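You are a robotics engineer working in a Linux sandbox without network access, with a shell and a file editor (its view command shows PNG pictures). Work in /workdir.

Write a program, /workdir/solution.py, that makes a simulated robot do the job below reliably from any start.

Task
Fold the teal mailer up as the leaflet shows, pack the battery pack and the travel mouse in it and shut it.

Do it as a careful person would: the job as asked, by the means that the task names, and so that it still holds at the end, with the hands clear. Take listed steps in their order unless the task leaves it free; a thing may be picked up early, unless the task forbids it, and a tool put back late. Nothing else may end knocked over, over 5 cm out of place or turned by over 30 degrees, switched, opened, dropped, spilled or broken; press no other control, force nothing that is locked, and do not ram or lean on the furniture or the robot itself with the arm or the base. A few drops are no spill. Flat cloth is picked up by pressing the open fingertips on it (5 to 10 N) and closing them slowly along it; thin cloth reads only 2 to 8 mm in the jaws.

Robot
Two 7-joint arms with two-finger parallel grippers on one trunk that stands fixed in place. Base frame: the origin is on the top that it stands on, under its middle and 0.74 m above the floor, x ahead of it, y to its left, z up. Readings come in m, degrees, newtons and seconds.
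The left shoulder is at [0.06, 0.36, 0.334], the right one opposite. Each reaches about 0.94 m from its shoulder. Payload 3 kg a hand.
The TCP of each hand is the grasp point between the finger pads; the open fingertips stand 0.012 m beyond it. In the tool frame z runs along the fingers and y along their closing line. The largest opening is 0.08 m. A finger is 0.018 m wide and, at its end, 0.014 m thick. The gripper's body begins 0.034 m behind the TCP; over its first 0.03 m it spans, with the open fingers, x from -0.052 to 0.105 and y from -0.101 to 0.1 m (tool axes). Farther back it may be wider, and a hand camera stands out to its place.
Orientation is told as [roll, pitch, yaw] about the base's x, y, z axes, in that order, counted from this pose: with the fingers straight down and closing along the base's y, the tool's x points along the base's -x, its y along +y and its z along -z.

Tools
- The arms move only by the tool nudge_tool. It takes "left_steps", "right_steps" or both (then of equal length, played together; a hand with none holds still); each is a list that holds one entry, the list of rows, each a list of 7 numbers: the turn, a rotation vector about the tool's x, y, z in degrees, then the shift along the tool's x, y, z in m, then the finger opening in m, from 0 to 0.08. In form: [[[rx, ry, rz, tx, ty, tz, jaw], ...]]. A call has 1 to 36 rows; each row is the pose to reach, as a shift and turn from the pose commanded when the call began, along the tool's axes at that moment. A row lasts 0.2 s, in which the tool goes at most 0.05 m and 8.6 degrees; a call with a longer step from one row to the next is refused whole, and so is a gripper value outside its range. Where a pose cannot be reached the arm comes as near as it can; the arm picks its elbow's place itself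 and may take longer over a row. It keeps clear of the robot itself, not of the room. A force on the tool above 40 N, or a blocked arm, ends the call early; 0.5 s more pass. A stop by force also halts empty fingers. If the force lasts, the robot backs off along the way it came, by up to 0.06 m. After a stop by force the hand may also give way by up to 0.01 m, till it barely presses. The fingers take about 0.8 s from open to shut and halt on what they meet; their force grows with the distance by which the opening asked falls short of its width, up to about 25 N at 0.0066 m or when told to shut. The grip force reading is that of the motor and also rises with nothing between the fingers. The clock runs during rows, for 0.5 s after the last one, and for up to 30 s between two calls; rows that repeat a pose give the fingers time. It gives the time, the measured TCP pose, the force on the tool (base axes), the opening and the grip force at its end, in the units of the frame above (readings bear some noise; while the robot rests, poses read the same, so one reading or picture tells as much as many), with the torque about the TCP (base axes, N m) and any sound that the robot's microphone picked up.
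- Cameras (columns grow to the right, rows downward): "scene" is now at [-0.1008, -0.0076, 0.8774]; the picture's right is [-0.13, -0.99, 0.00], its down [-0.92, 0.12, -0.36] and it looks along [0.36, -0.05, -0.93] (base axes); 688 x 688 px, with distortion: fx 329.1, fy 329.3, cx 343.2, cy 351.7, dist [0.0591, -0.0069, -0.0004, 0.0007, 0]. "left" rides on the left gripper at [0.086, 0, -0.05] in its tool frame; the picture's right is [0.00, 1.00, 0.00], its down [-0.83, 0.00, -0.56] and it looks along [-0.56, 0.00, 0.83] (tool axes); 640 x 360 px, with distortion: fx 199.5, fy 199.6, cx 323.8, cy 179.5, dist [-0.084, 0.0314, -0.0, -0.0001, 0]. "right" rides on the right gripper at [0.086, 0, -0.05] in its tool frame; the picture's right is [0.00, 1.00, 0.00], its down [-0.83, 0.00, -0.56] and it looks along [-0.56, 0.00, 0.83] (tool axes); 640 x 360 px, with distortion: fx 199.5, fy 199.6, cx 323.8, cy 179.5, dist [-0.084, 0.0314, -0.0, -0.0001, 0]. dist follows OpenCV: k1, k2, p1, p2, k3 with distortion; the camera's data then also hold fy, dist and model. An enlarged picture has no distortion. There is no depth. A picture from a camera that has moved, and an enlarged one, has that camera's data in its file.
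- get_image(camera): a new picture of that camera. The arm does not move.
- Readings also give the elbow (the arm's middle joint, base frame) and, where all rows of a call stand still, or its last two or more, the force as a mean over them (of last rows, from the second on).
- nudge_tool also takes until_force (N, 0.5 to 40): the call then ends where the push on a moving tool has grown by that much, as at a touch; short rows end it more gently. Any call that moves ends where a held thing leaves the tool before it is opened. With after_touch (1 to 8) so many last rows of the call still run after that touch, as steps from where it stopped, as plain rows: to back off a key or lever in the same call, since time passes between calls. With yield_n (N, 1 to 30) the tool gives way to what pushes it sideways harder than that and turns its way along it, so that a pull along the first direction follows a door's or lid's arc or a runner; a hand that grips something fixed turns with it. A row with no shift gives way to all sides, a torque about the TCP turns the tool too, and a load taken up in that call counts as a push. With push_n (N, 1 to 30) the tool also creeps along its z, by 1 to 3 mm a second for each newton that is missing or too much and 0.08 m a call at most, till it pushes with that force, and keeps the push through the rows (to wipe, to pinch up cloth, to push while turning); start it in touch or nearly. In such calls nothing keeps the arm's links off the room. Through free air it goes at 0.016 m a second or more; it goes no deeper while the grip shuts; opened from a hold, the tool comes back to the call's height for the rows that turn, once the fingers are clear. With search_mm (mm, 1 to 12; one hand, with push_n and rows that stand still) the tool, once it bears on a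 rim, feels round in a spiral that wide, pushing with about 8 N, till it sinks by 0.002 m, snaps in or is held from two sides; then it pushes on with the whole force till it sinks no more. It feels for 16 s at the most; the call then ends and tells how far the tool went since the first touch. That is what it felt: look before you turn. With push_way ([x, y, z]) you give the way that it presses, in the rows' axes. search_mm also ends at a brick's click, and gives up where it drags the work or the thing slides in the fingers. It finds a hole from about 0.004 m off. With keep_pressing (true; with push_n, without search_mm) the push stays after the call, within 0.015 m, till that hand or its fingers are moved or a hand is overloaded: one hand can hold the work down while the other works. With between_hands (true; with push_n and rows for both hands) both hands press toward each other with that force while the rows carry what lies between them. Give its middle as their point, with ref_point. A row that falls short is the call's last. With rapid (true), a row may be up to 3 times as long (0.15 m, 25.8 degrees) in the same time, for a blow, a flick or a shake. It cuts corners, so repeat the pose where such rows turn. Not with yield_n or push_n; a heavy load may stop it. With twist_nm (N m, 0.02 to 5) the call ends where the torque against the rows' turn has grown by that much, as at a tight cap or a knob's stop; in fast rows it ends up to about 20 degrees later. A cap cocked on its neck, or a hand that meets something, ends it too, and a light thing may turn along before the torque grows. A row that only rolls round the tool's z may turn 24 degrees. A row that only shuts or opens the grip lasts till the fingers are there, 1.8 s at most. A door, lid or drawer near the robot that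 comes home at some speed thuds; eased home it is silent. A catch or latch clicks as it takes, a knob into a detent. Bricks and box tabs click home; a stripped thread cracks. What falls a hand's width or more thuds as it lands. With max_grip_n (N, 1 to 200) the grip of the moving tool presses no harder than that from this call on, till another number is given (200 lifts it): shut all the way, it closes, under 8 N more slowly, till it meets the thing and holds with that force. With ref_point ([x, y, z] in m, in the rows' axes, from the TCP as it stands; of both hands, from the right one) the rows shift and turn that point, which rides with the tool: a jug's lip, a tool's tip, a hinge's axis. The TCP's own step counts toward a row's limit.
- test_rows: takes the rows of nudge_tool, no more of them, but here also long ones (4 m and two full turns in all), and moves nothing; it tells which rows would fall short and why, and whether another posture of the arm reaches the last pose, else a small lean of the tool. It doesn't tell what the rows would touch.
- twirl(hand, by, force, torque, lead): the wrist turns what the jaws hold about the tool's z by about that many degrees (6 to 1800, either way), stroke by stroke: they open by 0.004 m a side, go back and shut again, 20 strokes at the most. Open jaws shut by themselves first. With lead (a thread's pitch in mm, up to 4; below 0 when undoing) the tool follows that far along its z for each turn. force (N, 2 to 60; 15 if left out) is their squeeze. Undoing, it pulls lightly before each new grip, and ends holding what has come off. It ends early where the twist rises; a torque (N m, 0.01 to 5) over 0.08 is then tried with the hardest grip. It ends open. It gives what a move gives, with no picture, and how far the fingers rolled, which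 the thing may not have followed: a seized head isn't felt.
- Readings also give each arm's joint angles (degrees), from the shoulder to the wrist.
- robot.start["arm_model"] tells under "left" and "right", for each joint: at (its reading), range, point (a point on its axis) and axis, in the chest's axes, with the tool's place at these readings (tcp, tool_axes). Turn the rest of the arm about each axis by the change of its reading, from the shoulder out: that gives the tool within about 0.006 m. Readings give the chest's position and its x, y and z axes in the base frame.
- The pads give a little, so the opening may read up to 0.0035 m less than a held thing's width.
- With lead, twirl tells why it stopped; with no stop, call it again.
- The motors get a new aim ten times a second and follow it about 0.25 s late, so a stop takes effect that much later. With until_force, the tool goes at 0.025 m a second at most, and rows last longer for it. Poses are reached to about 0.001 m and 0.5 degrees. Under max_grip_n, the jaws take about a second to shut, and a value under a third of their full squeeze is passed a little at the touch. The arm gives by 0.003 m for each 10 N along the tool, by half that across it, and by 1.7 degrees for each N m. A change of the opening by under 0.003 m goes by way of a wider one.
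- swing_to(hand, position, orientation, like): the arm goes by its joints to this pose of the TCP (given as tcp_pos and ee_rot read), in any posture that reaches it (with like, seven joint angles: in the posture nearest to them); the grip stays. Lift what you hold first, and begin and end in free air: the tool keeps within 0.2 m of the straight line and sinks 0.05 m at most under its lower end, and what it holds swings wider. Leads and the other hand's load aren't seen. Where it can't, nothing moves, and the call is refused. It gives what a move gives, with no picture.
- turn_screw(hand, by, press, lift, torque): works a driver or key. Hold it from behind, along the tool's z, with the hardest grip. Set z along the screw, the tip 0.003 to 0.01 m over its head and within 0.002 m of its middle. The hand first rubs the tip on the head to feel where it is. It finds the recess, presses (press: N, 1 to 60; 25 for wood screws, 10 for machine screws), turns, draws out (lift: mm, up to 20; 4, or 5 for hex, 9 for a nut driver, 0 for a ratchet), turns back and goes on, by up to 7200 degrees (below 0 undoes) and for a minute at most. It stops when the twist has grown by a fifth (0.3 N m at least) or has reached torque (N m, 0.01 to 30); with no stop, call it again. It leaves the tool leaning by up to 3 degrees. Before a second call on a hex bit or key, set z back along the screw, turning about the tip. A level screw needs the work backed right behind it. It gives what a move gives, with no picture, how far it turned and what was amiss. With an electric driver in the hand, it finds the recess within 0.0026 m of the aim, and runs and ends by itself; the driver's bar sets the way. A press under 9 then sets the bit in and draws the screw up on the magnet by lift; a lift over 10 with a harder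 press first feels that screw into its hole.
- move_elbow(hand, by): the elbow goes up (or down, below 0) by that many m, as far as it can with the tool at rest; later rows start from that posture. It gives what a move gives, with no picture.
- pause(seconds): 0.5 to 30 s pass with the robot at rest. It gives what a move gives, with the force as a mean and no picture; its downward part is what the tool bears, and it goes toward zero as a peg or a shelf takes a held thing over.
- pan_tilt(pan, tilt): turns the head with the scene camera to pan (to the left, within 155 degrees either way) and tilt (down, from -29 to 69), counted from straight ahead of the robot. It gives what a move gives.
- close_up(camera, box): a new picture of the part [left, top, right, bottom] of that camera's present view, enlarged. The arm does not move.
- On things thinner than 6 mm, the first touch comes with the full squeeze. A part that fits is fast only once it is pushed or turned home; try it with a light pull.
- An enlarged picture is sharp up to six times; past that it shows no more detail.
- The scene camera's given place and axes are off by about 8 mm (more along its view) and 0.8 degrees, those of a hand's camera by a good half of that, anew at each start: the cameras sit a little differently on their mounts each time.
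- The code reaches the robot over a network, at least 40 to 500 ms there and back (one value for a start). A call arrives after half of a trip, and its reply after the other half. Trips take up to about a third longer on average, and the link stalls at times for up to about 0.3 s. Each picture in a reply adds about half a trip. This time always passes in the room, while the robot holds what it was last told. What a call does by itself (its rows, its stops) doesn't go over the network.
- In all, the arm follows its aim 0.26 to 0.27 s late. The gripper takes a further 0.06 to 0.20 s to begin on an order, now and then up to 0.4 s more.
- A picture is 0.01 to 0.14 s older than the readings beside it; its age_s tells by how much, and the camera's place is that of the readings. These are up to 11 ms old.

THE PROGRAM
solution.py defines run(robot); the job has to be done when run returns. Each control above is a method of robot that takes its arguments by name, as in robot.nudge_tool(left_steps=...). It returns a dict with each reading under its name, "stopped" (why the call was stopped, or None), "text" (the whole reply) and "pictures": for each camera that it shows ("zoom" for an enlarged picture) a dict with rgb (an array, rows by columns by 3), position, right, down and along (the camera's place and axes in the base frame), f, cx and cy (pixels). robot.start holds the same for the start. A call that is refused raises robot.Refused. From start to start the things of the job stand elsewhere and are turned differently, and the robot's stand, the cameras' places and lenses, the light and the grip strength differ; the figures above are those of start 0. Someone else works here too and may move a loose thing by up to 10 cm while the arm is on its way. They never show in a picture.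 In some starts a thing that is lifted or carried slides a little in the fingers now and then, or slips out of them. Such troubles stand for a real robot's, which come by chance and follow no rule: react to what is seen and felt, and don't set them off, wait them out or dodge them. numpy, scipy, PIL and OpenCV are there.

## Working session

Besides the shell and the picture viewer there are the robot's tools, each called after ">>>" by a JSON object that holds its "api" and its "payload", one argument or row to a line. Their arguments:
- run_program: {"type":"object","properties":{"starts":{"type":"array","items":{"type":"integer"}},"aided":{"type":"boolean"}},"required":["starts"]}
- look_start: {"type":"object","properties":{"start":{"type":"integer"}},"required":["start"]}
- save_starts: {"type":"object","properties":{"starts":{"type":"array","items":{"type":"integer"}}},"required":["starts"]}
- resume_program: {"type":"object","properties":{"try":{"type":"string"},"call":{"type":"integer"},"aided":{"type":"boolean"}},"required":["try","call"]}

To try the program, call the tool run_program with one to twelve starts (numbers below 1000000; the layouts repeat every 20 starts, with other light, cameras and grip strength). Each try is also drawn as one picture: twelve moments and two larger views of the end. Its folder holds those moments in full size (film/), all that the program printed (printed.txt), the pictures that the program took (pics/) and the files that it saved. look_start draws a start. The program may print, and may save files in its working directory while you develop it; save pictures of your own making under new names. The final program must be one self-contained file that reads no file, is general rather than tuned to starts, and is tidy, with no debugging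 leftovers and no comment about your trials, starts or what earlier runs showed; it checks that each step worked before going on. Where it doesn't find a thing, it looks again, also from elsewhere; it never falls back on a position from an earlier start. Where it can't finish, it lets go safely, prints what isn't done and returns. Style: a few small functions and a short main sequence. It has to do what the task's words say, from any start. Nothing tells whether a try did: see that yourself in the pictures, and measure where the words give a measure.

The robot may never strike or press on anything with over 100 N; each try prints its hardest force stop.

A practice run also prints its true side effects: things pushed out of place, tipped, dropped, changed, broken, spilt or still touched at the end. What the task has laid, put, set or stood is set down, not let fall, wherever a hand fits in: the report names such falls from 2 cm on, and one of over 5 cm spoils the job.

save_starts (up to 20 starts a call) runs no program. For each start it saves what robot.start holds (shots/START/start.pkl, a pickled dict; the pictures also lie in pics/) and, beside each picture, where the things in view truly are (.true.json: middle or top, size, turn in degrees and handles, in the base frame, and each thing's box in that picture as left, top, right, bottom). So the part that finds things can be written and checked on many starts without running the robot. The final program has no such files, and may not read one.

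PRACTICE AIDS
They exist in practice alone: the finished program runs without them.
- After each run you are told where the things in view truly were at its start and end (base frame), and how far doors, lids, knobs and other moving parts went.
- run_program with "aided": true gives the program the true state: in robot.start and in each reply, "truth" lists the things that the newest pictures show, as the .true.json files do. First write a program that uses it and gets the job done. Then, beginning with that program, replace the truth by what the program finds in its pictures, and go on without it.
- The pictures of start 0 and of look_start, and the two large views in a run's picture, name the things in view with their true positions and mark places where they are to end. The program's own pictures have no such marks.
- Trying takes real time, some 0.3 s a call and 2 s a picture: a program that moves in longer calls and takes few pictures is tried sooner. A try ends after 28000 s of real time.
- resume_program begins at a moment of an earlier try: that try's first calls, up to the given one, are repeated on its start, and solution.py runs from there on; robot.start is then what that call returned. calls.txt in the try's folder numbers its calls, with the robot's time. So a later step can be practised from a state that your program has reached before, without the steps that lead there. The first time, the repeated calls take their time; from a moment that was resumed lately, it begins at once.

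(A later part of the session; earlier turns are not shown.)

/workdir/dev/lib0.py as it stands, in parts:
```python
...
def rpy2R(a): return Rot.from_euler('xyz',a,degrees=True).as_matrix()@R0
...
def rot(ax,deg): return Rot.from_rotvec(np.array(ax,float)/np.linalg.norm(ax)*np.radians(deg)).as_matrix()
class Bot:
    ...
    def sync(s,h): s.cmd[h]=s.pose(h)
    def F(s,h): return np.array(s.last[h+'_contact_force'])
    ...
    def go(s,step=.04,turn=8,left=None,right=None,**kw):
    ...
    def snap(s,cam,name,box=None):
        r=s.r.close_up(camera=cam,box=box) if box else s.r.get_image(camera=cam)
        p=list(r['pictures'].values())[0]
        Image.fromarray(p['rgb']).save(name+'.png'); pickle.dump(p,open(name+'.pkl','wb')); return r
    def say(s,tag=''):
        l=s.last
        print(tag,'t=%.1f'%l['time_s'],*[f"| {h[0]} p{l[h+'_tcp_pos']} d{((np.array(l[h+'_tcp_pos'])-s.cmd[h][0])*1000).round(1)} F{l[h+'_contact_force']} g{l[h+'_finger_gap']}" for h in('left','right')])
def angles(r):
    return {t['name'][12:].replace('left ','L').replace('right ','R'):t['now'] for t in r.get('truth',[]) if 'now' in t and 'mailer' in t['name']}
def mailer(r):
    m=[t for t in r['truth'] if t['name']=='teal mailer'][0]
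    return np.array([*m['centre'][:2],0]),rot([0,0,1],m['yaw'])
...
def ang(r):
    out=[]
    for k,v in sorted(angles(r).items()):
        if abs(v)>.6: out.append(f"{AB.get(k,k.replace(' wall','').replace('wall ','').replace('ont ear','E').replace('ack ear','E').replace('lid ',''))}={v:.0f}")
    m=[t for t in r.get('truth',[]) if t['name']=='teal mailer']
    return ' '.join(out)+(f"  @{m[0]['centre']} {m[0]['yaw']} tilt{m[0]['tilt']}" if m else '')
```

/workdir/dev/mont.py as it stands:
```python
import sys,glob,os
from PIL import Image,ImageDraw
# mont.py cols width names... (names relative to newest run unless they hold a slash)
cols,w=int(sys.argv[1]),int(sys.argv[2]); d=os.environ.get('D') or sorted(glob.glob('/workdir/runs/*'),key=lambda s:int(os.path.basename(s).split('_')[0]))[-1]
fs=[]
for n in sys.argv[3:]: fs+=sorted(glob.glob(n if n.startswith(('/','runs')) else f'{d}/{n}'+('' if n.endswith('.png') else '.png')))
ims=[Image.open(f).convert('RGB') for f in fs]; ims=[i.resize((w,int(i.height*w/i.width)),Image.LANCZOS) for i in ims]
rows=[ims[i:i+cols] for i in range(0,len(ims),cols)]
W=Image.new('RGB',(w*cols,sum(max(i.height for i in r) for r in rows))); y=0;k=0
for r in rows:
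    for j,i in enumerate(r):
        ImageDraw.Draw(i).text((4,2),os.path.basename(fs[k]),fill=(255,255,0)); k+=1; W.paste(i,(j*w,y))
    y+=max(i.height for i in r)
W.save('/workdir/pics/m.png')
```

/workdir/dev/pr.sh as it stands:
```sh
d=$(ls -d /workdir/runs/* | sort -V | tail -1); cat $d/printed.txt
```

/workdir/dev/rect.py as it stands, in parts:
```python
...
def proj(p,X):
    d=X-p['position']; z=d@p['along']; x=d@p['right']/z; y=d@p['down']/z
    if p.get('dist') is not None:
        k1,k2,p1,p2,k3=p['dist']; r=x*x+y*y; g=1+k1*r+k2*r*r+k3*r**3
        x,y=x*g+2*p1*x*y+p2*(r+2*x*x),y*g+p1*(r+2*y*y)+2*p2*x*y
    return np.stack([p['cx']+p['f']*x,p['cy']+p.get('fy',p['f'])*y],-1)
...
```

>>> {"api": "run_program", "payload": {
  "starts": [5],
  "aided": true
}}

```text
start 5: the program ran to its end; ended at 128 s after 34 calls; force stops 0; side effects: mailer right inner is still touched; picture: runs/010_start5/film.png
truly, at the start (base frame, m): teal mailer middle [0.372, -0.025, 0.002], turned 92.0 degrees; battery pack middle [0.228, 0.159, 0.008], turned 80.0 degrees; teal mailer inside top [0.368, -0.026, 0.003], turned 92.0 degrees; travel mouse middle [0.305, -0.38, 0.013], turned 96.0 degrees; teal mailer left inner wall middle [0.38, -0.211, 0.002], turned to 0.0 degrees (shut 90.0, open 0.0); teal mailer left wall top middle [0.378, -0.179, 0.002], turned to 0.0 degrees (shut 90.0, open 0.0); teal mailer left front ear middle [0.459, -0.133, 0.002], turned to -0.0 degrees (shut 90.0, open 0.0); teal mailer left outer wall middle [0.377, -0.146, 0.002], turned to -0.0 degrees (shut 90.0, open 0.0); teal mailer right front ear middle [0.449, 0.089, 0.002], turned to -0.0 degrees (shut 90.0, open 0.0); teal mailer left back ear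 middle [0.294, -0.14, 0.002], turned to 0.0 degrees (shut 90.0, open 0.0); teal mailer right inner wall middle [0.364, 0.16, 0.002], turned to 0.0 degrees (shut 90.0, open 0.0); teal mailer front wall middle [0.455, -0.022, 0.002], turned to -0.0 degrees (shut 90.0, open 0.0); teal mailer right wall top middle [0.365, 0.128, 0.002], turned to 0.0 degrees (shut 90.0, open 0.0); teal mailer right outer wall middle [0.366, 0.095, 0.002], turned to -0.0 degrees (shut 90.0, open 0.0); teal mailer left lid wing middle [0.21, -0.134, 0.002], turned to 0.0 degrees (shut 90.0, open 0.0); teal mailer back wall middle [0.288, -0.029, 0.002], turned to -0.0 degrees (shut 90.0, open 0.0)
truly, at the end (base frame, m): teal mailer middle [0.371, -0.026, 0.002], turned 92.0 degrees; battery pack middle [0.228, 0.159, 0.008], turned 80.0 degrees; teal mailer inside top [0.367, -0.026, 0.003], turned 92.0 degrees; travel mouse middle [0.305, -0.38, 0.013], turned 96.0 degrees; teal mailer right inner wall middle [0.364, 0.16, 0.002], turned to 0.2 degrees (shut 90.0, open 0.0); teal mailer right wall top middle [0.365, 0.127, 0.002], turned to -0.2 degrees (shut 90.0, open 0.0); teal mailer right outer wall middle [0.366, 0.095, 0.002], turned to -0.0 degrees (shut 90.0, open 0.0); teal mailer right front ear middle [0.449, 0.089, 0.002], turned to -0.0 degrees (shut 90.0, open 0.0); teal mailer right back ear middle [0.285, 0.082, 0.002], turned to 0.0 degrees (shut 90.0, open 0.0); teal mailer front wall middle [0.454, -0.022, 0.002], turned to 0.4 degrees (shut 90.0, open 0.0); teal mailer left front ear middle [0.458, -0.134, 0.002], turned to -0.0 degrees (shut 90.0, open 0.0); teal mailer right lid wing middle [0.201, 0.068, 0.002], turned to 0.0 degrees (shut 90.0, open 0.0);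 teal mailer left outer wall middle [0.376, -0.146, 0.002], turned to 0.0 degrees (shut 90.0, open 0.0); teal mailer back wall middle [0.288, -0.029, 0.002], turned to -0.0 degrees (shut 90.0, open 0.0); teal mailer left wall top middle [0.378, -0.179, 0.002], turned to -0.0 degrees (shut 90.0, open 0.0); teal mailer left inner wall middle [0.379, -0.211, 0.002], turned to 0.0 degrees (shut 90.0, open 0.0)
truly, parts that move: teal mailer left inner wall turns from 90 (shut) to 0 (open) degrees: 0 at the start, 0 to 0 on the way, 0 at the end; teal mailer left wall top turns from 90 (shut) to 0 (open) degrees: 0 at the start, 0 to 0 on the way, -0 at the end; teal mailer left front ear turns from 90 (shut) to 0 (open) degrees: -0 at the start, -0 to -0 on the way, -0 at the end; teal mailer left outer wall turns from 90 (shut) to 0 (open) degrees: -0 at the start, -0 to -0 on the way, 0 at the end; teal mailer right front ear turns from 90 (shut) to 0 (open) degrees: -0 at the start, -0 to -0 on the way, -0 at the end; teal mailer left back ear turns from 90 (shut) to 0 (open) degrees: 0 at the start, 0 to 0 on the way, 0 at the end; teal mailer right inner wall turns from 90 (shut) to 0 (open) degrees: 0 at the start, 0 to 0.3 on the way, 0.2 at the end; teal mailer front wall turns from 90 (shut) to 0 (open) degrees: -0 at the start, -0 to 0.5 on the way, 0.4 at the end
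20 F[-0.3 -0.6 -0.2]   @[0.372, -0.026, 0.002] 92.0 tilt0 | back 0   @[0.372, -0.026, 0.002] 92.0 tilt0
40 F[-0.1  0.4  0.1]   @[0.371, -0.026, 0.002] 92.0 tilt0 | back 0   @[0.371, -0.026, 0.002] 92.0 tilt0
60 F[ 0.1 -0.6  0.5]   @[0.371, -0.026, 0.002] 92.0 tilt0 | back 0   @[0.371, -0.026, 0.002] 92.0 tilt0
90 F[-0.3  0.   0.7]   @[0.371, -0.026, 0.002] 92.0 tilt0 | back 20   @[0.371, -0.026, 0.002] 92.0 tilt0
110 F[ 0.   0.  -0.1]   @[0.371, -0.026, 0.002] 92.0 tilt0 | back 40   @[0.371, -0.026, 0.002] 92.0 tilt0
130 F[-0.1  0.2 -0.7]   @[0.371, -0.026, 0.002] 92.0 tilt0 | back 60   @[0.371, -0.026, 0.002] 92.0 tilt0
  @[0.371, -0.026, 0.002] 92.0 tilt0
  @[0.371, -0.026, 0.002] 92.0 tilt0
  @[0.371, -0.026, 0.002] 92.0 tilt0
```

```bash
cd /workdir; cat > dev/e1.py <<'E'
def run(robot):
    b=Bot(robot); o,M=mailer(robot.start)
    W=lambda x,y,z:o+M@[x,y,z]
    RL=M@rpy2R([0,0,-180]); R1=rpy2R([0,0,-90]); RR=M@R1
    b.go(left=[([.4,.15,.2],rpy2R([0,0,-45]),0.),(W(.19,0,.03),RL)],right=[(W(-.04,-.14,.1),RR,0.),(W(-.04,-.14,.025),RR)])
    b.go(left=[(W(.19,0,.010),RL)]*2,right=[(W(-.04,-.126,.0125),RR)]*2,step=.003)
    def at(a,roll,r=.0582,dz=0):
        c,s=np.cos(np.radians(a)),np.sin(np.radians(a))
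        R=rot([0,1,0],roll)@R1
        return o+M@(np.array([-.04,-.054-r*c-.0015*s,.0015+r*s-.0015*c+.0003+dz])-R@[.009,0,.012]),M@R
    b.go(right=[at(0,0)]*8,push_n=6,push_way=[1,0,0],keep_pressing=True); b.say('edge'); b.sync('right')
    d=b.cmd['right'][0]-at(0,0)[0]; print(d)
    way=[at(a,np.clip((a-10)*1.5,0,21)) for a in np.arange(2,40,2)]
    b.go(right=[(p+d,R) for p,R in way],push_n=6,push_way=[1,0,0],keep_pressing=True); b.say('lift')
    print(ang(b.snap('right',f'a000'))); b.sync('right')
    prev=40
    for a in [50,70,90,110,130]:
        b.go(right=[at(x,21,r=.058) for x in np.arange(prev,a+.1,5)]+[at(a,21,r=.058)]*6,step=.01)
        s=f"{a} F{b.F('right')} "+ang(b.snap('right',f'a{a:03d}'))
        prev=max(20,a-70)
        b.go(right=[at(x,21,r=.058) for x in np.arange(a,prev-.1,-5)],step=.01)
        print(s,'| back',prev,ang(b.snap('right',f'r{a:03d}')))
    b.go(right=[(W(-.04,-.16,.1),RR)])
    for i in range(3): print(ang(b.snap('scene','s'))); robot.pause(seconds=20)
E
cat dev/lib0.py dev/e1.py > solution.py
```

```text
(no output)
```

>>> {"api": "run_program", "payload": {
  "starts": [5],
  "aided": true
}}

```text
start 5: the program ran to its end; ended at 122 s after 32 calls; force stops 0; side effects: mailer right inner is still touched; picture: runs/011_start5/film.png
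truly, at the start (base frame, m): teal mailer middle [0.372, -0.025, 0.002], turned 92.0 degrees; battery pack middle [0.228, 0.159, 0.008], turned 80.0 degrees; teal mailer inside top [0.368, -0.026, 0.003], turned 92.0 degrees; travel mouse middle [0.305, -0.38, 0.013], turned 96.0 degrees; teal mailer left inner wall middle [0.38, -0.211, 0.002], turned to 0.0 degrees (shut 90.0, open 0.0); teal mailer left wall top middle [0.378, -0.179, 0.002], turned to 0.0 degrees (shut 90.0, open 0.0); teal mailer left front ear middle [0.459, -0.133, 0.002], turned to -0.0 degrees (shut 90.0, open 0.0); teal mailer left outer wall middle [0.377, -0.146, 0.002], turned to -0.0 degrees (shut 90.0, open 0.0); teal mailer right front ear middle [0.449, 0.089, 0.002], turned to -0.0 degrees (shut 90.0, open 0.0); teal mailer left back ear middle [0.294, -0.14, 0.002], turned to 0.0 degrees (shut 90.0, open 0.0); teal mailer right inner wall middle [0.364, 0.16, 0.002], turned to 0.0 degrees (shut 90.0, open 0.0); teal mailer front wall middle [0.455, -0.022, 0.002], turned to -0.0 degrees (shut 90.0, open 0.0); teal mailer right wall top middle [0.365, 0.128, 0.002], turned to 0.0 degrees (shut 90.0, open 0.0); teal mailer right outer wall middle [0.366, 0.095, 0.002], turned to -0.0 degrees (shut 90.0, open 0.0); teal mailer left lid wing middle [0.21, -0.134, 0.002], turned to 0.0 degrees (shut 90.0, open 0.0); teal mailer back wall middle [0.288, -0.029, 0.002], turned to -0.0 degrees (shut 90.0, open 0.0)
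truly, at the end (base frame, m): teal mailer middle [0.351, -0.026, 0.002], turned 86.0 degrees; battery pack middle [0.228, 0.159, 0.008], turned 80.0 degrees; teal mailer inside top [0.347, -0.026, 0.003], turned 86.0 degrees; travel mouse middle [0.305, -0.38, 0.013], turned 96.0 degrees; teal mailer right inner wall middle [0.362, 0.159, 0.002], turned to 0.2 degrees (shut 90.0, open 0.0); teal mailer right wall top middle [0.36, 0.127, 0.002], turned to -0.2 degrees (shut 90.0, open 0.0); teal mailer right outer wall middle [0.358, 0.094, 0.002], turned to -0.1 degrees (shut 90.0, open 0.0); teal mailer right front ear middle [0.44, 0.08, 0.002], turned to 0.0 degrees (shut 90.0, open 0.0); teal mailer right back ear middle [0.276, 0.09, 0.002], turned to 0.2 degrees (shut 90.0, open 0.0); teal mailer front wall middle [0.434, -0.031, 0.002], turned to 1.0 degrees (shut 90.0, open 0.0); teal mailer left front ear middle [0.426, -0.142, 0.002], turned to -0.1 degrees (shut 90.0, open 0.0); teal mailer right lid wing middle [0.191, 0.085, 0.002], turned to 0.1 degrees (shut 90.0, open 0.0); teal mailer back wall middle [0.267, -0.021, 0.002], turned to -0.0 degrees (shut 90.0, open 0.0); teal mailer left outer wall middle [0.343, -0.146, 0.002], turned to 0.2 degrees (shut 90.0, open 0.0); teal mailer left wall top middle [0.341, -0.179, 0.002], turned to -0.2 degrees (shut 90.0, open 0.0); teal mailer lid middle [0.186, -0.016, 0.002], turned to 0.0 degrees (shut 90.0, open 0.0)
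truly, parts that move: teal mailer left inner wall turns from 90 (shut) to 0 (open) degrees: 0 at the start, -0.3 to 0 on the way, -0.2 at the end; teal mailer left wall top turns from 90 (shut) to 0 (open) degrees: 0 at the start, -0.2 to 0 on the way, -0.2 at the end; teal mailer left front ear turns from 90 (shut) to 0 (open) degrees: -0 at the start, -0.1 to -0 on the way, -0.1 at the end; teal mailer left outer wall turns from 90 (shut) to 0 (open) degrees: -0 at the start, -0 to 0.3 on the way, 0.2 at the end; teal mailer right front ear turns from 90 (shut) to 0 (open) degrees: -0 at the start, -0 to -0 on the way, 0 at the end; teal mailer left back ear turns from 90 (shut) to 0 (open) degrees: 0 at the start, 0 to 0 on the way, 0 at the end; teal mailer right inner wall turns from 90 (shut) to 0 (open) degrees: 0 at the start, 0 to 4 on the way, 0.2 at the end; teal mailer front wall turns from 90 (shut) to 0 (open) degrees: -0 at the start, -0 to 1.8 on the way, 1 at the end
edge t=7.9 | l p[0.3654, 0.1649, 0.0152] d[0.  0.  5.2] F[-3.6, 1.5, 15.0] g0.0 | r p[0.4881, -0.0617, 0.0125] d[-6.4 -1.   0.2] F[2.9, -1.6, -0.7] g0.0002
[-0.0064 -0.001   0.0002]
lift t=12.4 | l p[0.3652, 0.1646, 0.015] d[-0.2 -0.3  5. ] F[-3.9, 1.4, 15.3] g0.0 | r p[0.4725, -0.059, 0.0471] d[-4.  -1.2 -0.8] F[3.6, -2.3, -0.7] g0.0002
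Rinner=4 Router=2 Rtop=4 F=2  @[0.352, -0.024, 0.026] 87.0 tilt10
50 F[-0.2  0.3 -0.1] F=1  @[0.351, -0.026, 0.002] 86.0 tilt0 | back 20 F=1  @[0.351, -0.026, 0.002] 87.0 tilt0
70 F[0. 0. 0.] F=1  @[0.351, -0.026, 0.002] 87.0 tilt0 | back 20 F=1  @[0.351, -0.026, 0.002] 87.0 tilt0
90 F[ 1.1  0.9 -0.1] F=1  @[0.351, -0.026, 0.002] 87.0 tilt0 | back 20 F=1  @[0.351, -0.026, 0.002] 87.0 tilt0
110 F[-0.1 -0.7  0.6] F=1  @[0.351, -0.026, 0.002] 86.0 tilt0 | back 40 F=1  @[0.351, -0.026, 0.002] 86.0 tilt0
130 F[ 0.6  0.4 -0.1] F=1  @[0.351, -0.026, 0.002] 86.0 tilt0 | back 60 F=1  @[0.351, -0.026, 0.002] 86.0 tilt0
F=1  @[0.351, -0.026, 0.002] 86.0 tilt0
F=1  @[0.351, -0.026, 0.002] 86.0 tilt0
F=1  @[0.351, -0.026, 0.002] 86.0 tilt0
```

```bash
cd /workdir; pip list 2>/dev/null | tr -s ' ' | tr '\n' ';'; cat > dev/e1.py <<'E'
def run(robot):
    b=Bot(robot); o,M=mailer(robot.start)
    W=lambda x,y,z:o+M@[x,y,z]
    R1=rpy2R([0,0,-90]); RL=RR=M@R1
    b.go(left=[([.4,.15,.2],rpy2R([0,0,0]),0.08),(W(.125,0.02,.03),RL)],right=[(W(-.07,-.14,.1),RR,0.),(W(-.07,-.14,.025),RR)])
    b.go(left=[(W(.125,0.02,.007),RL)]*2,right=[(W(-.07,-.126,.0125),RR)]*2,step=.003)
    def at(a,roll,r=.0582,dz=0):
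        c,s=np.cos(np.radians(a)),np.sin(np.radians(a))
        R=rot([0,1,0],-roll)@R1
        return o+M@(np.array([-.07,-.054-r*c-.0015*s,.0015+r*s-.0015*c+.0003+dz])-R@[.009,0,.012]),M@R
    b.go(right=[at(0,0)]*8,push_n=4,push_way=[1,0,0],keep_pressing=True); b.say('edge'); b.sync('right')
    d=b.cmd['right'][0]-at(0,0)[0]; print(d)
    way=[at(a,np.clip((a-10)*1.5,0,21)) for a in np.arange(2,40,2)]
    b.go(right=[(p+d,R) for p,R in way],push_n=4,push_way=[1,0,0],keep_pressing=True); b.say('lift')
    print(ang(b.snap('right',f'a000'))); b.sync('right')
    prev=40
    for a in [50,70,90,110,130]:
        b.go(right=[at(x,21,r=.058) for x in np.arange(prev,a+.1,5)]+[at(a,21,r=.058)]*6,step=.01)
        s=f"{a} F{b.F('right')} "+ang(b.snap('right',f'a{a:03d}'))
        prev=max(20,a-70)
        b.go(right=[at(x,21,r=.058) for x in np.arange(a,prev-.1,-5)],step=.01)
        print(s,'| back',prev,ang(b.snap('right',f'r{a:03d}')))
    b.go(right=[(W(-.04,-.16,.1),RR)])
    for i in range(3): print(ang(b.snap('scene','s'))); robot.pause(seconds=20)
E
cat dev/lib0.py dev/e1.py > solution.py
```

```text
(no output)
```

>>> {"api": "run_program", "payload": {
  "starts": [5],
  "aided": true
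}}

```text
start 5: the program ran to its end; ended at 123 s after 32 calls; force stops 0; side effects: mailer is still touched; mailer right inner is still touched; picture: runs/012_start5/film.png
truly, at the start (base frame, m): teal mailer middle [0.372, -0.025, 0.002], turned 92.0 degrees; battery pack middle [0.228, 0.159, 0.008], turned 80.0 degrees; teal mailer inside top [0.368, -0.026, 0.003], turned 92.0 degrees; travel mouse middle [0.305, -0.38, 0.013], turned 96.0 degrees; teal mailer left inner wall middle [0.38, -0.211, 0.002], turned to 0.0 degrees (shut 90.0, open 0.0); teal mailer left wall top middle [0.378, -0.179, 0.002], turned to 0.0 degrees (shut 90.0, open 0.0); teal mailer left front ear middle [0.459, -0.133, 0.002], turned to -0.0 degrees (shut 90.0, open 0.0); teal mailer left outer wall middle [0.377, -0.146, 0.002], turned to -0.0 degrees (shut 90.0, open 0.0); teal mailer right front ear middle [0.449, 0.089, 0.002], turned to -0.0 degrees (shut 90.0, open 0.0); teal mailer left back ear middle [0.294, -0.14, 0.002], turned to 0.0 degrees (shut 90.0, open 0.0); teal mailer right inner wall middle [0.364, 0.16, 0.002], turned to 0.0 degrees (shut 90.0, open 0.0); teal mailer front wall middle [0.455, -0.022, 0.002], turned to -0.0 degrees (shut 90.0, open 0.0); teal mailer right wall top middle [0.365, 0.128, 0.002], turned to 0.0 degrees (shut 90.0, open 0.0); teal mailer right outer wall middle [0.366, 0.095, 0.002], turned to -0.0 degrees (shut 90.0, open 0.0); teal mailer left lid wing middle [0.21, -0.134, 0.002], turned to 0.0 degrees (shut 90.0, open 0.0); teal mailer back wall middle [0.288, -0.029, 0.002], turned to -0.0 degrees (shut 90.0, open 0.0)
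truly, at the end (base frame, m): teal mailer middle [0.372, -0.026, 0.002], turned 92.0 degrees; battery pack middle [0.228, 0.159, 0.008], turned 80.0 degrees; teal mailer inside top [0.368, -0.026, 0.003], turned 92.0 degrees; travel mouse middle [0.305, -0.38, 0.013], turned 96.0 degrees; teal mailer right outer wall middle [0.367, 0.094, 0.002], turned to 0.0 degrees (shut 90.0, open 0.0); teal mailer right wall top middle [0.366, 0.127, 0.002], turned to -0.4 degrees (shut 90.0, open 0.0); teal mailer right inner wall middle [0.365, 0.159, 0.002], turned to 0.4 degrees (shut 90.0, open 0.0); teal mailer right back ear middle [0.286, 0.082, 0.002], turned to 0.0 degrees (shut 90.0, open 0.0); teal mailer right front ear middle [0.45, 0.088, 0.002], turned to -0.0 degrees (shut 90.0, open 0.0); teal mailer front wall middle [0.455, -0.023, 0.002], turned to 1.2 degrees (shut 90.0, open 0.0); teal mailer left front ear middle [0.459, -0.134, 0.002], turned to -0.0 degrees (shut 90.0, open 0.0); teal mailer back wall middle [0.289, -0.03, 0.002], turned to 0.0 degrees (shut 90.0, open 0.0); teal mailer right lid wing middle [0.202, 0.068, 0.002], turned to 0.0 degrees (shut 90.0, open 0.0); teal mailer lid middle [0.207, -0.033, 0.002], turned to -0.0 degrees (shut 90.0, open 0.0); teal mailer left outer wall middle [0.377, -0.146, 0.002], turned to -0.0 degrees (shut 90.0, open 0.0); teal mailer left wall top middle [0.379, -0.179, 0.002], turned to -0.0 degrees (shut 90.0, open 0.0)
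truly, parts that move: teal mailer left inner wall turns from 90 (shut) to 0 (open) degrees: 0 at the start, 0 to 0 on the way, -0 at the end; teal mailer left wall top turns from 90 (shut) to 0 (open) degrees: 0 at the start, 0 to 0 on the way, -0 at the end; teal mailer left front ear turns from 90 (shut) to 0 (open) degrees: -0 at the start, -0 to -0 on the way, -0 at the end; teal mailer left outer wall turns from 90 (shut) to 0 (open) degrees: -0 at the start, -0 to -0 on the way, -0 at the end; teal mailer right front ear turns from 90 (shut) to 0 (open) degrees: -0 at the start, -0 to -0 on the way, -0 at the end; teal mailer left back ear turns from 90 (shut) to 0 (open) degrees: 0 at the start, 0 to 0 on the way, -0 at the end; teal mailer right inner wall turns from 90 (shut) to 0 (open) degrees: 0 at the start, 0 to 0.4 on the way, 0.4 at the end; teal mailer front wall turns from 90 (shut) to 0 (open) degrees: -0 at the start, -0 to 1.3 on the way, 1.2 at the end
edge t=8.0 | l p[0.3473, 0.0992, 0.015] d[-0.3 -0.   8. ] F[-5.7, 4.1, 24.2] g0.0795 | r p[0.4953, -0.0913, 0.0133] d[-0.3 -0.6  1. ] F[3.7, -0.8, -0.2] g0.0
[-0.0003 -0.0006  0.001 ]
lift t=12.6 | l p[0.3474, 0.0991, 0.0149] d[-0.2 -0.1  7.9] F[-5.9, 2.2, 24.4] g0.0801 | r p[0.4602, -0.0961, 0.0482] d[-23.8  -0.1  -0.5] F[0.3, -0.9, -0.2] g0.0
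F=1  @[0.371, -0.026, 0.002] 92.0 tilt0
50 F[-0.3  0.1  0.1] F=1  @[0.371, -0.026, 0.002] 92.0 tilt0 | back 20 F=1  @[0.371, -0.026, 0.002] 92.0 tilt0
70 F[ 0.1  0.1 -0.6] F=1  @[0.371, -0.026, 0.002] 92.0 tilt0 | back 20 F=1  @[0.371, -0.026, 0.002] 92.0 tilt0
90 F[ 0.9 -0.1 -0.7] F=1  @[0.371, -0.026, 0.002] 92.0 tilt0 | back 20 F=1  @[0.371, -0.026, 0.002] 92.0 tilt0
110 F[0.5 0.3 0.8] F=1  @[0.372, -0.026, 0.002] 92.0 tilt0 | back 40 F=1  @[0.372, -0.026, 0.002] 92.0 tilt0
130 F[ 0.6 -0.8 -0.2] F=1  @[0.372, -0.026, 0.002] 92.0 tilt0 | back 60 F=1  @[0.372, -0.026, 0.002] 92.0 tilt0
F=1  @[0.372, -0.026, 0.002] 92.0 tilt0
F=1  @[0.372, -0.026, 0.002] 92.0 tilt0
F=1  @[0.372, -0.026, 0.002] 92.0 tilt0
```

```bash
cd /workdir; cat > dev/e1.py <<'E'
def run(robot):
    b=Bot(robot); o,M=mailer(robot.start)
    W=lambda x,y,z:o+M@[x,y,z]
    R1=rpy2R([0,0,-90]); RL=M@R1
    def at(a,r=.0582,dep=.012):
        c,s=np.cos(np.radians(a)),np.sin(np.radians(a))
        lean=np.interp(a,[0,45,90,180],[30,10,0,0]); R=rot([1,0,0],lean)@R1
        dep=np.interp(a,[0,80,100,180],[.012,.008,.0,0]); r=np.interp(a,[0,80,100,180],[r,r,.05,.05])
        return o+M@(np.array([-.07,-.054-r*c-.0015*s,.0015+r*s-.0015*c])-R@[.009,0,.012-dep]),M@R
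    p,R=at(0)
    b.go(left=[([.4,.15,.2],rpy2R([0,0,0]),0.08),(W(.125,0.02,.03),RL)],right=[(p+[.02,0,.1],R,0.),(p+[.02,0,.0],R)])
    b.go(left=[(W(.125,0.02,.009),RL)]*2,right=[(p+[.001,0,0],R)]*2,step=.003)
    prev=0
    for a in [10,20,30,45,60,90,110,130]:
        b.go(right=[at(x) for x in np.arange(prev,a+.1,5)]+[at(a)],step=.01); b.last=robot.pause(seconds=3)
        s=f"{a} F{b.F('right')} "+ang(b.snap('right',f'a{a:03d}'))
        prev=max(0,a-70)
        b.go(right=[at(x) for x in np.arange(a,prev-.1,-5)],step=.01); b.last=robot.pause(seconds=2)
        print(s,'| back',prev,b.F('right'),ang(b.snap('right',f'r{a:03d}'))[:12])
    b.go(right=[(W(-.04,-.16,.1),RL)])
    for i in range(3): print(ang(b.snap('scene','s'))); robot.pause(seconds=20)
E
cat dev/lib0.py dev/e1.py > solution.py
```

```text
(no output)
```

>>> {"api": "run_program", "payload": {
  "starts": [5],
  "aided": true
}}

```text
start 5: the program ran to its end; ended at 178 s after 57 calls; force stops 0; side effects: mailer is still touched; mailer right inner is still touched; picture: runs/013_start5/film.png
truly, at the start (base frame, m): teal mailer middle [0.372, -0.025, 0.002], turned 92.0 degrees; battery pack middle [0.228, 0.159, 0.008], turned 80.0 degrees; teal mailer inside top [0.368, -0.026, 0.003], turned 92.0 degrees; travel mouse middle [0.305, -0.38, 0.013], turned 96.0 degrees; teal mailer left inner wall middle [0.38, -0.211, 0.002], turned to 0.0 degrees (shut 90.0, open 0.0); teal mailer left wall top middle [0.378, -0.179, 0.002], turned to 0.0 degrees (shut 90.0, open 0.0); teal mailer left front ear middle [0.459, -0.133, 0.002], turned to -0.0 degrees (shut 90.0, open 0.0); teal mailer left outer wall middle [0.377, -0.146, 0.002], turned to -0.0 degrees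 (shut 90.0, open 0.0); teal mailer right front ear middle [0.449, 0.089, 0.002], turned to -0.0 degrees (shut 90.0, open 0.0); teal mailer left back ear middle [0.294, -0.14, 0.002], turned to 0.0 degrees (shut 90.0, open 0.0); teal mailer right inner wall middle [0.364, 0.16, 0.002], turned to 0.0 degrees (shut 90.0, open 0.0); teal mailer front wall middle [0.455, -0.022, 0.002], turned to -0.0 degrees (shut 90.0, open 0.0); teal mailer right wall top middle [0.365, 0.128, 0.002], turned to 0.0 degrees (shut 90.0, open 0.0); teal mailer right outer wall middle [0.366, 0.095, 0.002], turned to -0.0 degrees (shut 90.0, open 0.0); teal mailer left lid wing middle [0.21, -0.134, 0.002], turned to 0.0 degrees (shut 90.0, open 0.0); teal mailer back wall middle [0.288, -0.029, 0.002], turned to -0.0 degrees (shut 90.0, open 0.0)
truly, at the end (base frame, m): teal mailer middle [0.368, -0.028, 0.002], turned 91.0 degrees; battery pack middle [0.228, 0.159, 0.008], turned 80.0 degrees; teal mailer inside top [0.364, -0.028, 0.003], turned 91.0 degrees; travel mouse middle [0.305, -0.38, 0.013], turned 96.0 degrees; teal mailer right outer wall middle [0.367, 0.092, 0.002], turned to 0.0 degrees (shut 90.0, open 0.0); teal mailer right wall top middle [0.366, 0.125, 0.002], turned to -0.4 degrees (shut 90.0, open 0.0); teal mailer right inner wall middle [0.366, 0.158, 0.002], turned to 0.4 degrees (shut 90.0, open 0.0); teal mailer right back ear middle [0.285, 0.082, 0.002], turned to 1.2 degrees (shut 90.0, open 0.0); teal mailer right front ear middle [0.43, 0.084, 0.028], turned to 1.2 degrees (shut 90.0, open 0.0); teal mailer front wall middle [0.432, -0.027, 0.029], turned to 70.1 degrees (shut 90.0, open 0.0); teal mailer back wall middle [0.284, -0.029, 0.002],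 turned to 0.0 degrees (shut 90.0, open 0.0); teal mailer left front ear middle [0.432, -0.139, 0.028], turned to -0.0 degrees (shut 90.0, open 0.0); teal mailer right lid wing middle [0.201, 0.071, 0.002], turned to 1.2 degrees (shut 90.0, open 0.0); teal mailer lid middle [0.202, -0.03, 0.002], turned to -0.0 degrees (shut 90.0, open 0.0); teal mailer left outer wall middle [0.369, -0.149, 0.002], turned to -0.0 degrees (shut 90.0, open 0.0); teal mailer left wall top middle [0.369, -0.181, 0.002], turned to -0.0 degrees (shut 90.0, open 0.0)
truly, parts that move: teal mailer left inner wall turns from 90 (shut) to 0 (open) degrees: 0 at the start, 0 to 0 on the way, 0 at the end; teal mailer left wall top turns from 90 (shut) to 0 (open) degrees: 0 at the start, 0 to 0 on the way, -0 at the end; teal mailer left front ear turns from 90 (shut) to 0 (open) degrees: -0 at the start, -0 to -0 on the way, -0 at the end; teal mailer left outer wall turns from 90 (shut) to 0 (open) degrees: -0 at the start, -0 to -0 on the way, -0 at the end; teal mailer right front ear turns from 90 (shut) to 0 (open) degrees: -0 at the start, -0 to 4.1 on the way, 1.2 at the end; teal mailer left back ear turns from 90 (shut) to 0 (open) degrees: 0 at the start, 0 to 0 on the way, -0 at the end; teal mailer right inner wall turns from 90 (shut) to 0 (open) degrees: 0 at the start, 0 to 0.5 on the way, 0.4 at the end; teal mailer front wall turns from 90 (shut) to 0 (open) degrees: -0 at the start, -0 to 122.3 on the way, 70.1 at the end
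10 F[ 1.8 -0.6 -1.5] RbE=2 RfrE=1 Rwing=1 Router=2 F=5  @[0.371, -0.026, 0.004] 92.0 tilt2 | back 0 [-0.8 -0.2  0. ] RbE=1 RfrE=1
20 F[ 4.4 -2.4 -2. ] RbE=4 RfrE=3 Rwing=2 Router=4 F=8  @[0.37, -0.026, 0.007] 92.0 tilt4 | back 0 [ 0.8  0.4 -0.2] RbE=1 RfrE=1
30 F[ 5.5 -1.4 -1.8] RbE=5 RfrE=4 Rwing=3 Router=5 B=1 F=12  @[0.368, -0.027, 0.01] 91.0 tilt5 | back 0 [ 0.4  0.5 -0.6] RbE=1 RfrE=1
45 F[ 7.3 -4.7 -0.8] RbE=4 RfrE=2 Rwing=2 Router=4 F=28  @[0.365, -0.028, 0.008] 90.0 tilt4 | back 0 [0.3 0.3 0.6] RbE=1 RfrE=1
60 F[ 4.9 -1.8  0. ] RbE=1 RfrE=1 Rwing=1 F=50  @[0.366, -0.028, 0.002] 90.0 tilt0 | back 0 [-0.3 -0.2  0.1] RbE=1 RfrE=1
90 F[3.6 1.3 3.4] RbE=1 RfrE=1 Rwing=1 F=81  @[0.366, -0.028, 0.002] 90.0 tilt0 | back 20 [ 0.5 -0.1 -1.2] RbE=1 RfrE=1
110 F[2.5 0.5 2.4] RbE=1 RfrE=1 Rwing=1 F=100  @[0.367, -0.028, 0.002] 90.0 tilt0 | back 40 [-0.4 -0.7 -0.2] RbE=1 RfrE=1
130 F[1.9 1.3 2.7] RbE=1 RfrE=1 F=122  @[0.367, -0.028, 0.002] 90.0 tilt0 | back 60 [-0.6 -0.2  0.6] RbE=1 RfrE=1
RbE=1 RfrE=1 Rwing=1 F=70  @[0.367, -0.028, 0.002] 90.0 tilt0
RbE=1 RfrE=1 Rwing=1 F=70  @[0.367, -0.028, 0.002] 90.0 tilt0
RbE=1 RfrE=1 Rwing=1 F=70  @[0.368, -0.028, 0.002] 91.0 tilt0
```

```bash
cd /workdir; cat > dev/e1.py <<'E'
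def run(robot):
    b=Bot(robot); o,M=mailer(robot.start)
    W=lambda x,y,z:o+M@[x,y,z]
    R1=rpy2R([0,0,-90]); RL=M@R1
    def at(a,r=.0582,dep=.012):
        c,s=np.cos(np.radians(a)),np.sin(np.radians(a))
        lean=np.interp(a,[0,45,90,180],[30,10,0,0]); R=rot([1,0,0],lean)@R1
        dep=np.interp(a,[0,80,100,180],[.012,.008,.0,0]); r=np.interp(a,[0,80,100,180],[r,r,.05,.05])
        return o+M@(np.array([-.06,-.054-r*c-.0015*s+.004,.0015+r*s-.0015*c])-R@[.009,0,.012-dep]),M@R
    p,R=at(0)
    b.go(left=[([.4,.15,.2],rpy2R([0,0,0]),0.08),(W(.125,0.02,.03),RL)],right=[(p+[.02,0,.1],R,0.),(p+[.02,0,.0],R)])
    b.go(left=[(W(.125,0.02,.007),RL)]*2,right=[(p+[.005,0,0],R)]*2,step=.003)
    prev=0
    def A(n): return angles(b.snap('right',n)).get('front wall')
    for a,hold in [(35,0),(50,0),(65,0),(95,0),(95,20),(95,0),(120,0),(140,0),(155,0),(170,0),(170,20)]:
        if a==140: b.go(left=[(W(.125,0.02,.04),RL),(W(.125,0.07,.04),RL),(W(.125,0.07,.02),RL),(W(.125,0.07,.01),RL)],step=.01)
        b.go(right=[at(x) for x in np.arange(prev,a+.1,5)]+[at(a)],step=.01); s=f"{a} {A('a')}"
        if hold: b.last=robot.pause(seconds=2); s+=str(b.F('right')); robot.pause(seconds=hold); b.last=robot.pause(seconds=2); s+=str(b.F('right'))
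        prev=max(0,a-85)
        b.go(right=[at(x) for x in np.arange(a,prev-.1,-5)],step=.01)
        print(s,'| rest',A('r'))
    b.go(right=[(W(-.04,-.16,.1),RL)])
    for i in range(2): print(ang(b.snap('scene','s'))); robot.pause(seconds=30)
E
cat dev/lib0.py dev/e1.py > solution.py
```

```text
(no output)
```

>>> {"api": "run_program", "payload": {
  "starts": [5],
  "aided": true
}}

```text
start 5: the program ran to its end; ended at 229 s after 58 calls; force stops 1, the hardest at 42 N; side effects: mailer back is still touched; picture: runs/014_start5/film.png
truly, at the start (base frame, m): teal mailer middle [0.372, -0.025, 0.002], turned 92.0 degrees; battery pack middle [0.228, 0.159, 0.008], turned 80.0 degrees; teal mailer inside top [0.368, -0.026, 0.003], turned 92.0 degrees; travel mouse middle [0.305, -0.38, 0.013], turned 96.0 degrees; teal mailer left inner wall middle [0.38, -0.211, 0.002], turned to 0.0 degrees (shut 90.0, open 0.0); teal mailer left wall top middle [0.378, -0.179, 0.002], turned to 0.0 degrees (shut 90.0, open 0.0); teal mailer left front ear middle [0.459, -0.133, 0.002], turned to -0.0 degrees (shut 90.0, open 0.0); teal mailer left outer wall middle [0.377, -0.146, 0.002], turned to -0.0 degrees (shut 90.0, open 0.0); teal mailer right front ear middle [0.449, 0.089, 0.002], turned to -0.0 degrees (shut 90.0, open 0.0); teal mailer left back ear middle [0.294, -0.14, 0.002], turned to 0.0 degrees (shut 90.0, open 0.0); teal mailer right inner wall middle [0.364, 0.16, 0.002], turned to 0.0 degrees (shut 90.0, open 0.0); teal mailer front wall middle [0.455, -0.022, 0.002], turned to -0.0 degrees (shut 90.0, open 0.0); teal mailer right wall top middle [0.365, 0.128, 0.002], turned to 0.0 degrees (shut 90.0, open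 0.0); teal mailer right outer wall middle [0.366, 0.095, 0.002], turned to -0.0 degrees (shut 90.0, open 0.0); teal mailer left lid wing middle [0.21, -0.134, 0.002], turned to 0.0 degrees (shut 90.0, open 0.0); teal mailer back wall middle [0.288, -0.029, 0.002], turned to -0.0 degrees (shut 90.0, open 0.0)
truly, at the end (base frame, m): teal mailer middle [0.354, -0.032, 0.002], turned 84.0 degrees; battery pack middle [0.228, 0.159, 0.008], turned 80.0 degrees; teal mailer inside top [0.35, -0.032, 0.003], turned 84.0 degrees; travel mouse middle [0.305, -0.38, 0.013], turned 96.0 degrees; teal mailer right back ear middle [0.283, 0.087, 0.002], turned to 1.1 degrees (shut 90.0, open 0.0); teal mailer right outer wall middle [0.366, 0.088, 0.002], turned to 0.0 degrees (shut 90.0, open 0.0); teal mailer right lid wing middle [0.199, 0.085, 0.002], turned to 1.1 degrees (shut 90.0, open 0.0); teal mailer back wall middle [0.271, -0.024, 0.002], turned to -0.0 degrees (shut 90.0, open 0.0); teal mailer right front ear middle [0.43, 0.067, 0.031], turned to -38.4 degrees (shut 90.0, open 0.0); teal mailer front wall middle [0.405, -0.037, 0.031], turned to 95.4 degrees (shut 90.0, open 0.0); teal mailer lid middle [0.189, -0.015, 0.002], turned to 0.0 degrees (shut 90.0, open 0.0); teal mailer left front ear middle [0.409, -0.144, 0.031], turned to -38.4 degrees (shut 90.0, open 0.0); teal mailer tuck flap middle [0.112, -0.008, 0.002], turned to -0.0 degrees (shut 90.0, open 0.0); teal mailer left outer wall middle [0.342, -0.152, 0.002], turned to 0.0 degrees (shut 90.0, open 0.0); teal mailer left back ear middle [0.261, -0.134, 0.002], turned to 0.1 degrees (shut 90.0, open 0.0); teal mailer left lid wing middle [0.179, -0.116, 0.002], turned to 0.1 degrees (shut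 90.0, open 0.0)
truly, parts that move: teal mailer left inner wall turns from 90 (shut) to 0 (open) degrees: 0 at the start, 0 to 0 on the way, -0 at the end; teal mailer left wall top turns from 90 (shut) to 0 (open) degrees: 0 at the start, 0 to 0 on the way, -0 at the end; teal mailer left front ear turns from 90 (shut) to 0 (open) degrees: -0 at the start, -68.1 to -0 on the way, -38.4 at the end; teal mailer left outer wall turns from 90 (shut) to 0 (open) degrees: -0 at the start, -0 to 0.1 on the way, 0 at the end; teal mailer right front ear turns from 90 (shut) to 0 (open) degrees: -0 at the start, -68.1 to 1.4 on the way, -38.4 at the end; teal mailer left back ear turns from 90 (shut) to 0 (open) degrees: 0 at the start, 0 to 0.1 on the way, 0.1 at the end; teal mailer right inner wall turns from 90 (shut) to 0 (open) degrees: 0 at the start, 0 to 0.5 on the way, 0.2 at the end; teal mailer front wall turns from 90 (shut) to 0 (open) degrees: -0 at the start, -0 to 159.4 on the way, 95.4 at the end
35 28.4 | rest 9.5
50 47.0 | rest 21.7
65 64.6 | rest 31.6
95 94.4 | rest 48.2
95 94.6[ 2.3 -0.3 -0.3][ 3.4 -0.1  0.2] | rest 55.0
95 94.7 | rest 55.0
120 119.6 | rest 63.8
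140 135.9 | rest 73.6
155 143.0 | rest 80.9
STOP stopped in row 22 (right hand): the force on the tool passed its limit at 42 N (the readings are from after the stop); the commanded pose is now the measured one
170 140.7 | rest 83.6
170 145.6[-3.2 -2.9 25.9][-2.3  1.4 11.9] | rest 95.5
LfrE=-38 RbE=1 RfrE=-38 Rwing=1 F=96  @[0.354, -0.032, 0.002] 84.0 tilt0
LfrE=-38 RbE=1 RfrE=-38 Rwing=1 F=95  @[0.354, -0.032, 0.002] 84.0 tilt0
```

```bash
cd /workdir
python3 - <<'E'
import pickle,numpy as np,cv2,sys
sys.path.insert(0,'/workdir/dev')
from rect import proj
from PIL import Image,ImageDraw
s=.003; xs=np.arange(.7,-.25,-s); ys=np.arange(.8,-.8,-s); Y,X=np.meshgrid(ys,xs); P=np.stack([X,Y,0*X],-1)
W=Image.new('RGB',(len(ys)*4,len(xs)*5))
for k in range(20):
    p=pickle.load(open(f'/workdir/shots/{k}/start.pkl','rb'))['pictures']['scene']; uv=proj(p,P).astype(np.float32)
    I=Image.fromarray(cv2.remap(p['rgb'],uv[...,0],uv[...,1],cv2.INTER_LINEAR)); D=ImageDraw.Draw(I)
    for x in (0,.4,.5): D.line([(0,(.7-x)/s),(len(ys),(.7-x)/s)],fill='red')
    for y in (-.6,0,.6): D.line([((.8-y)/s,0),((.8-y)/s,len(xs))],fill='red')
    D.text((3,3),str(k),fill='yellow'); W.paste(I,((k%4)*len(ys),(k//4)*len(xs)))
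W.save('/workdir/pics/m.png')
E
```

```text
(no output)
```

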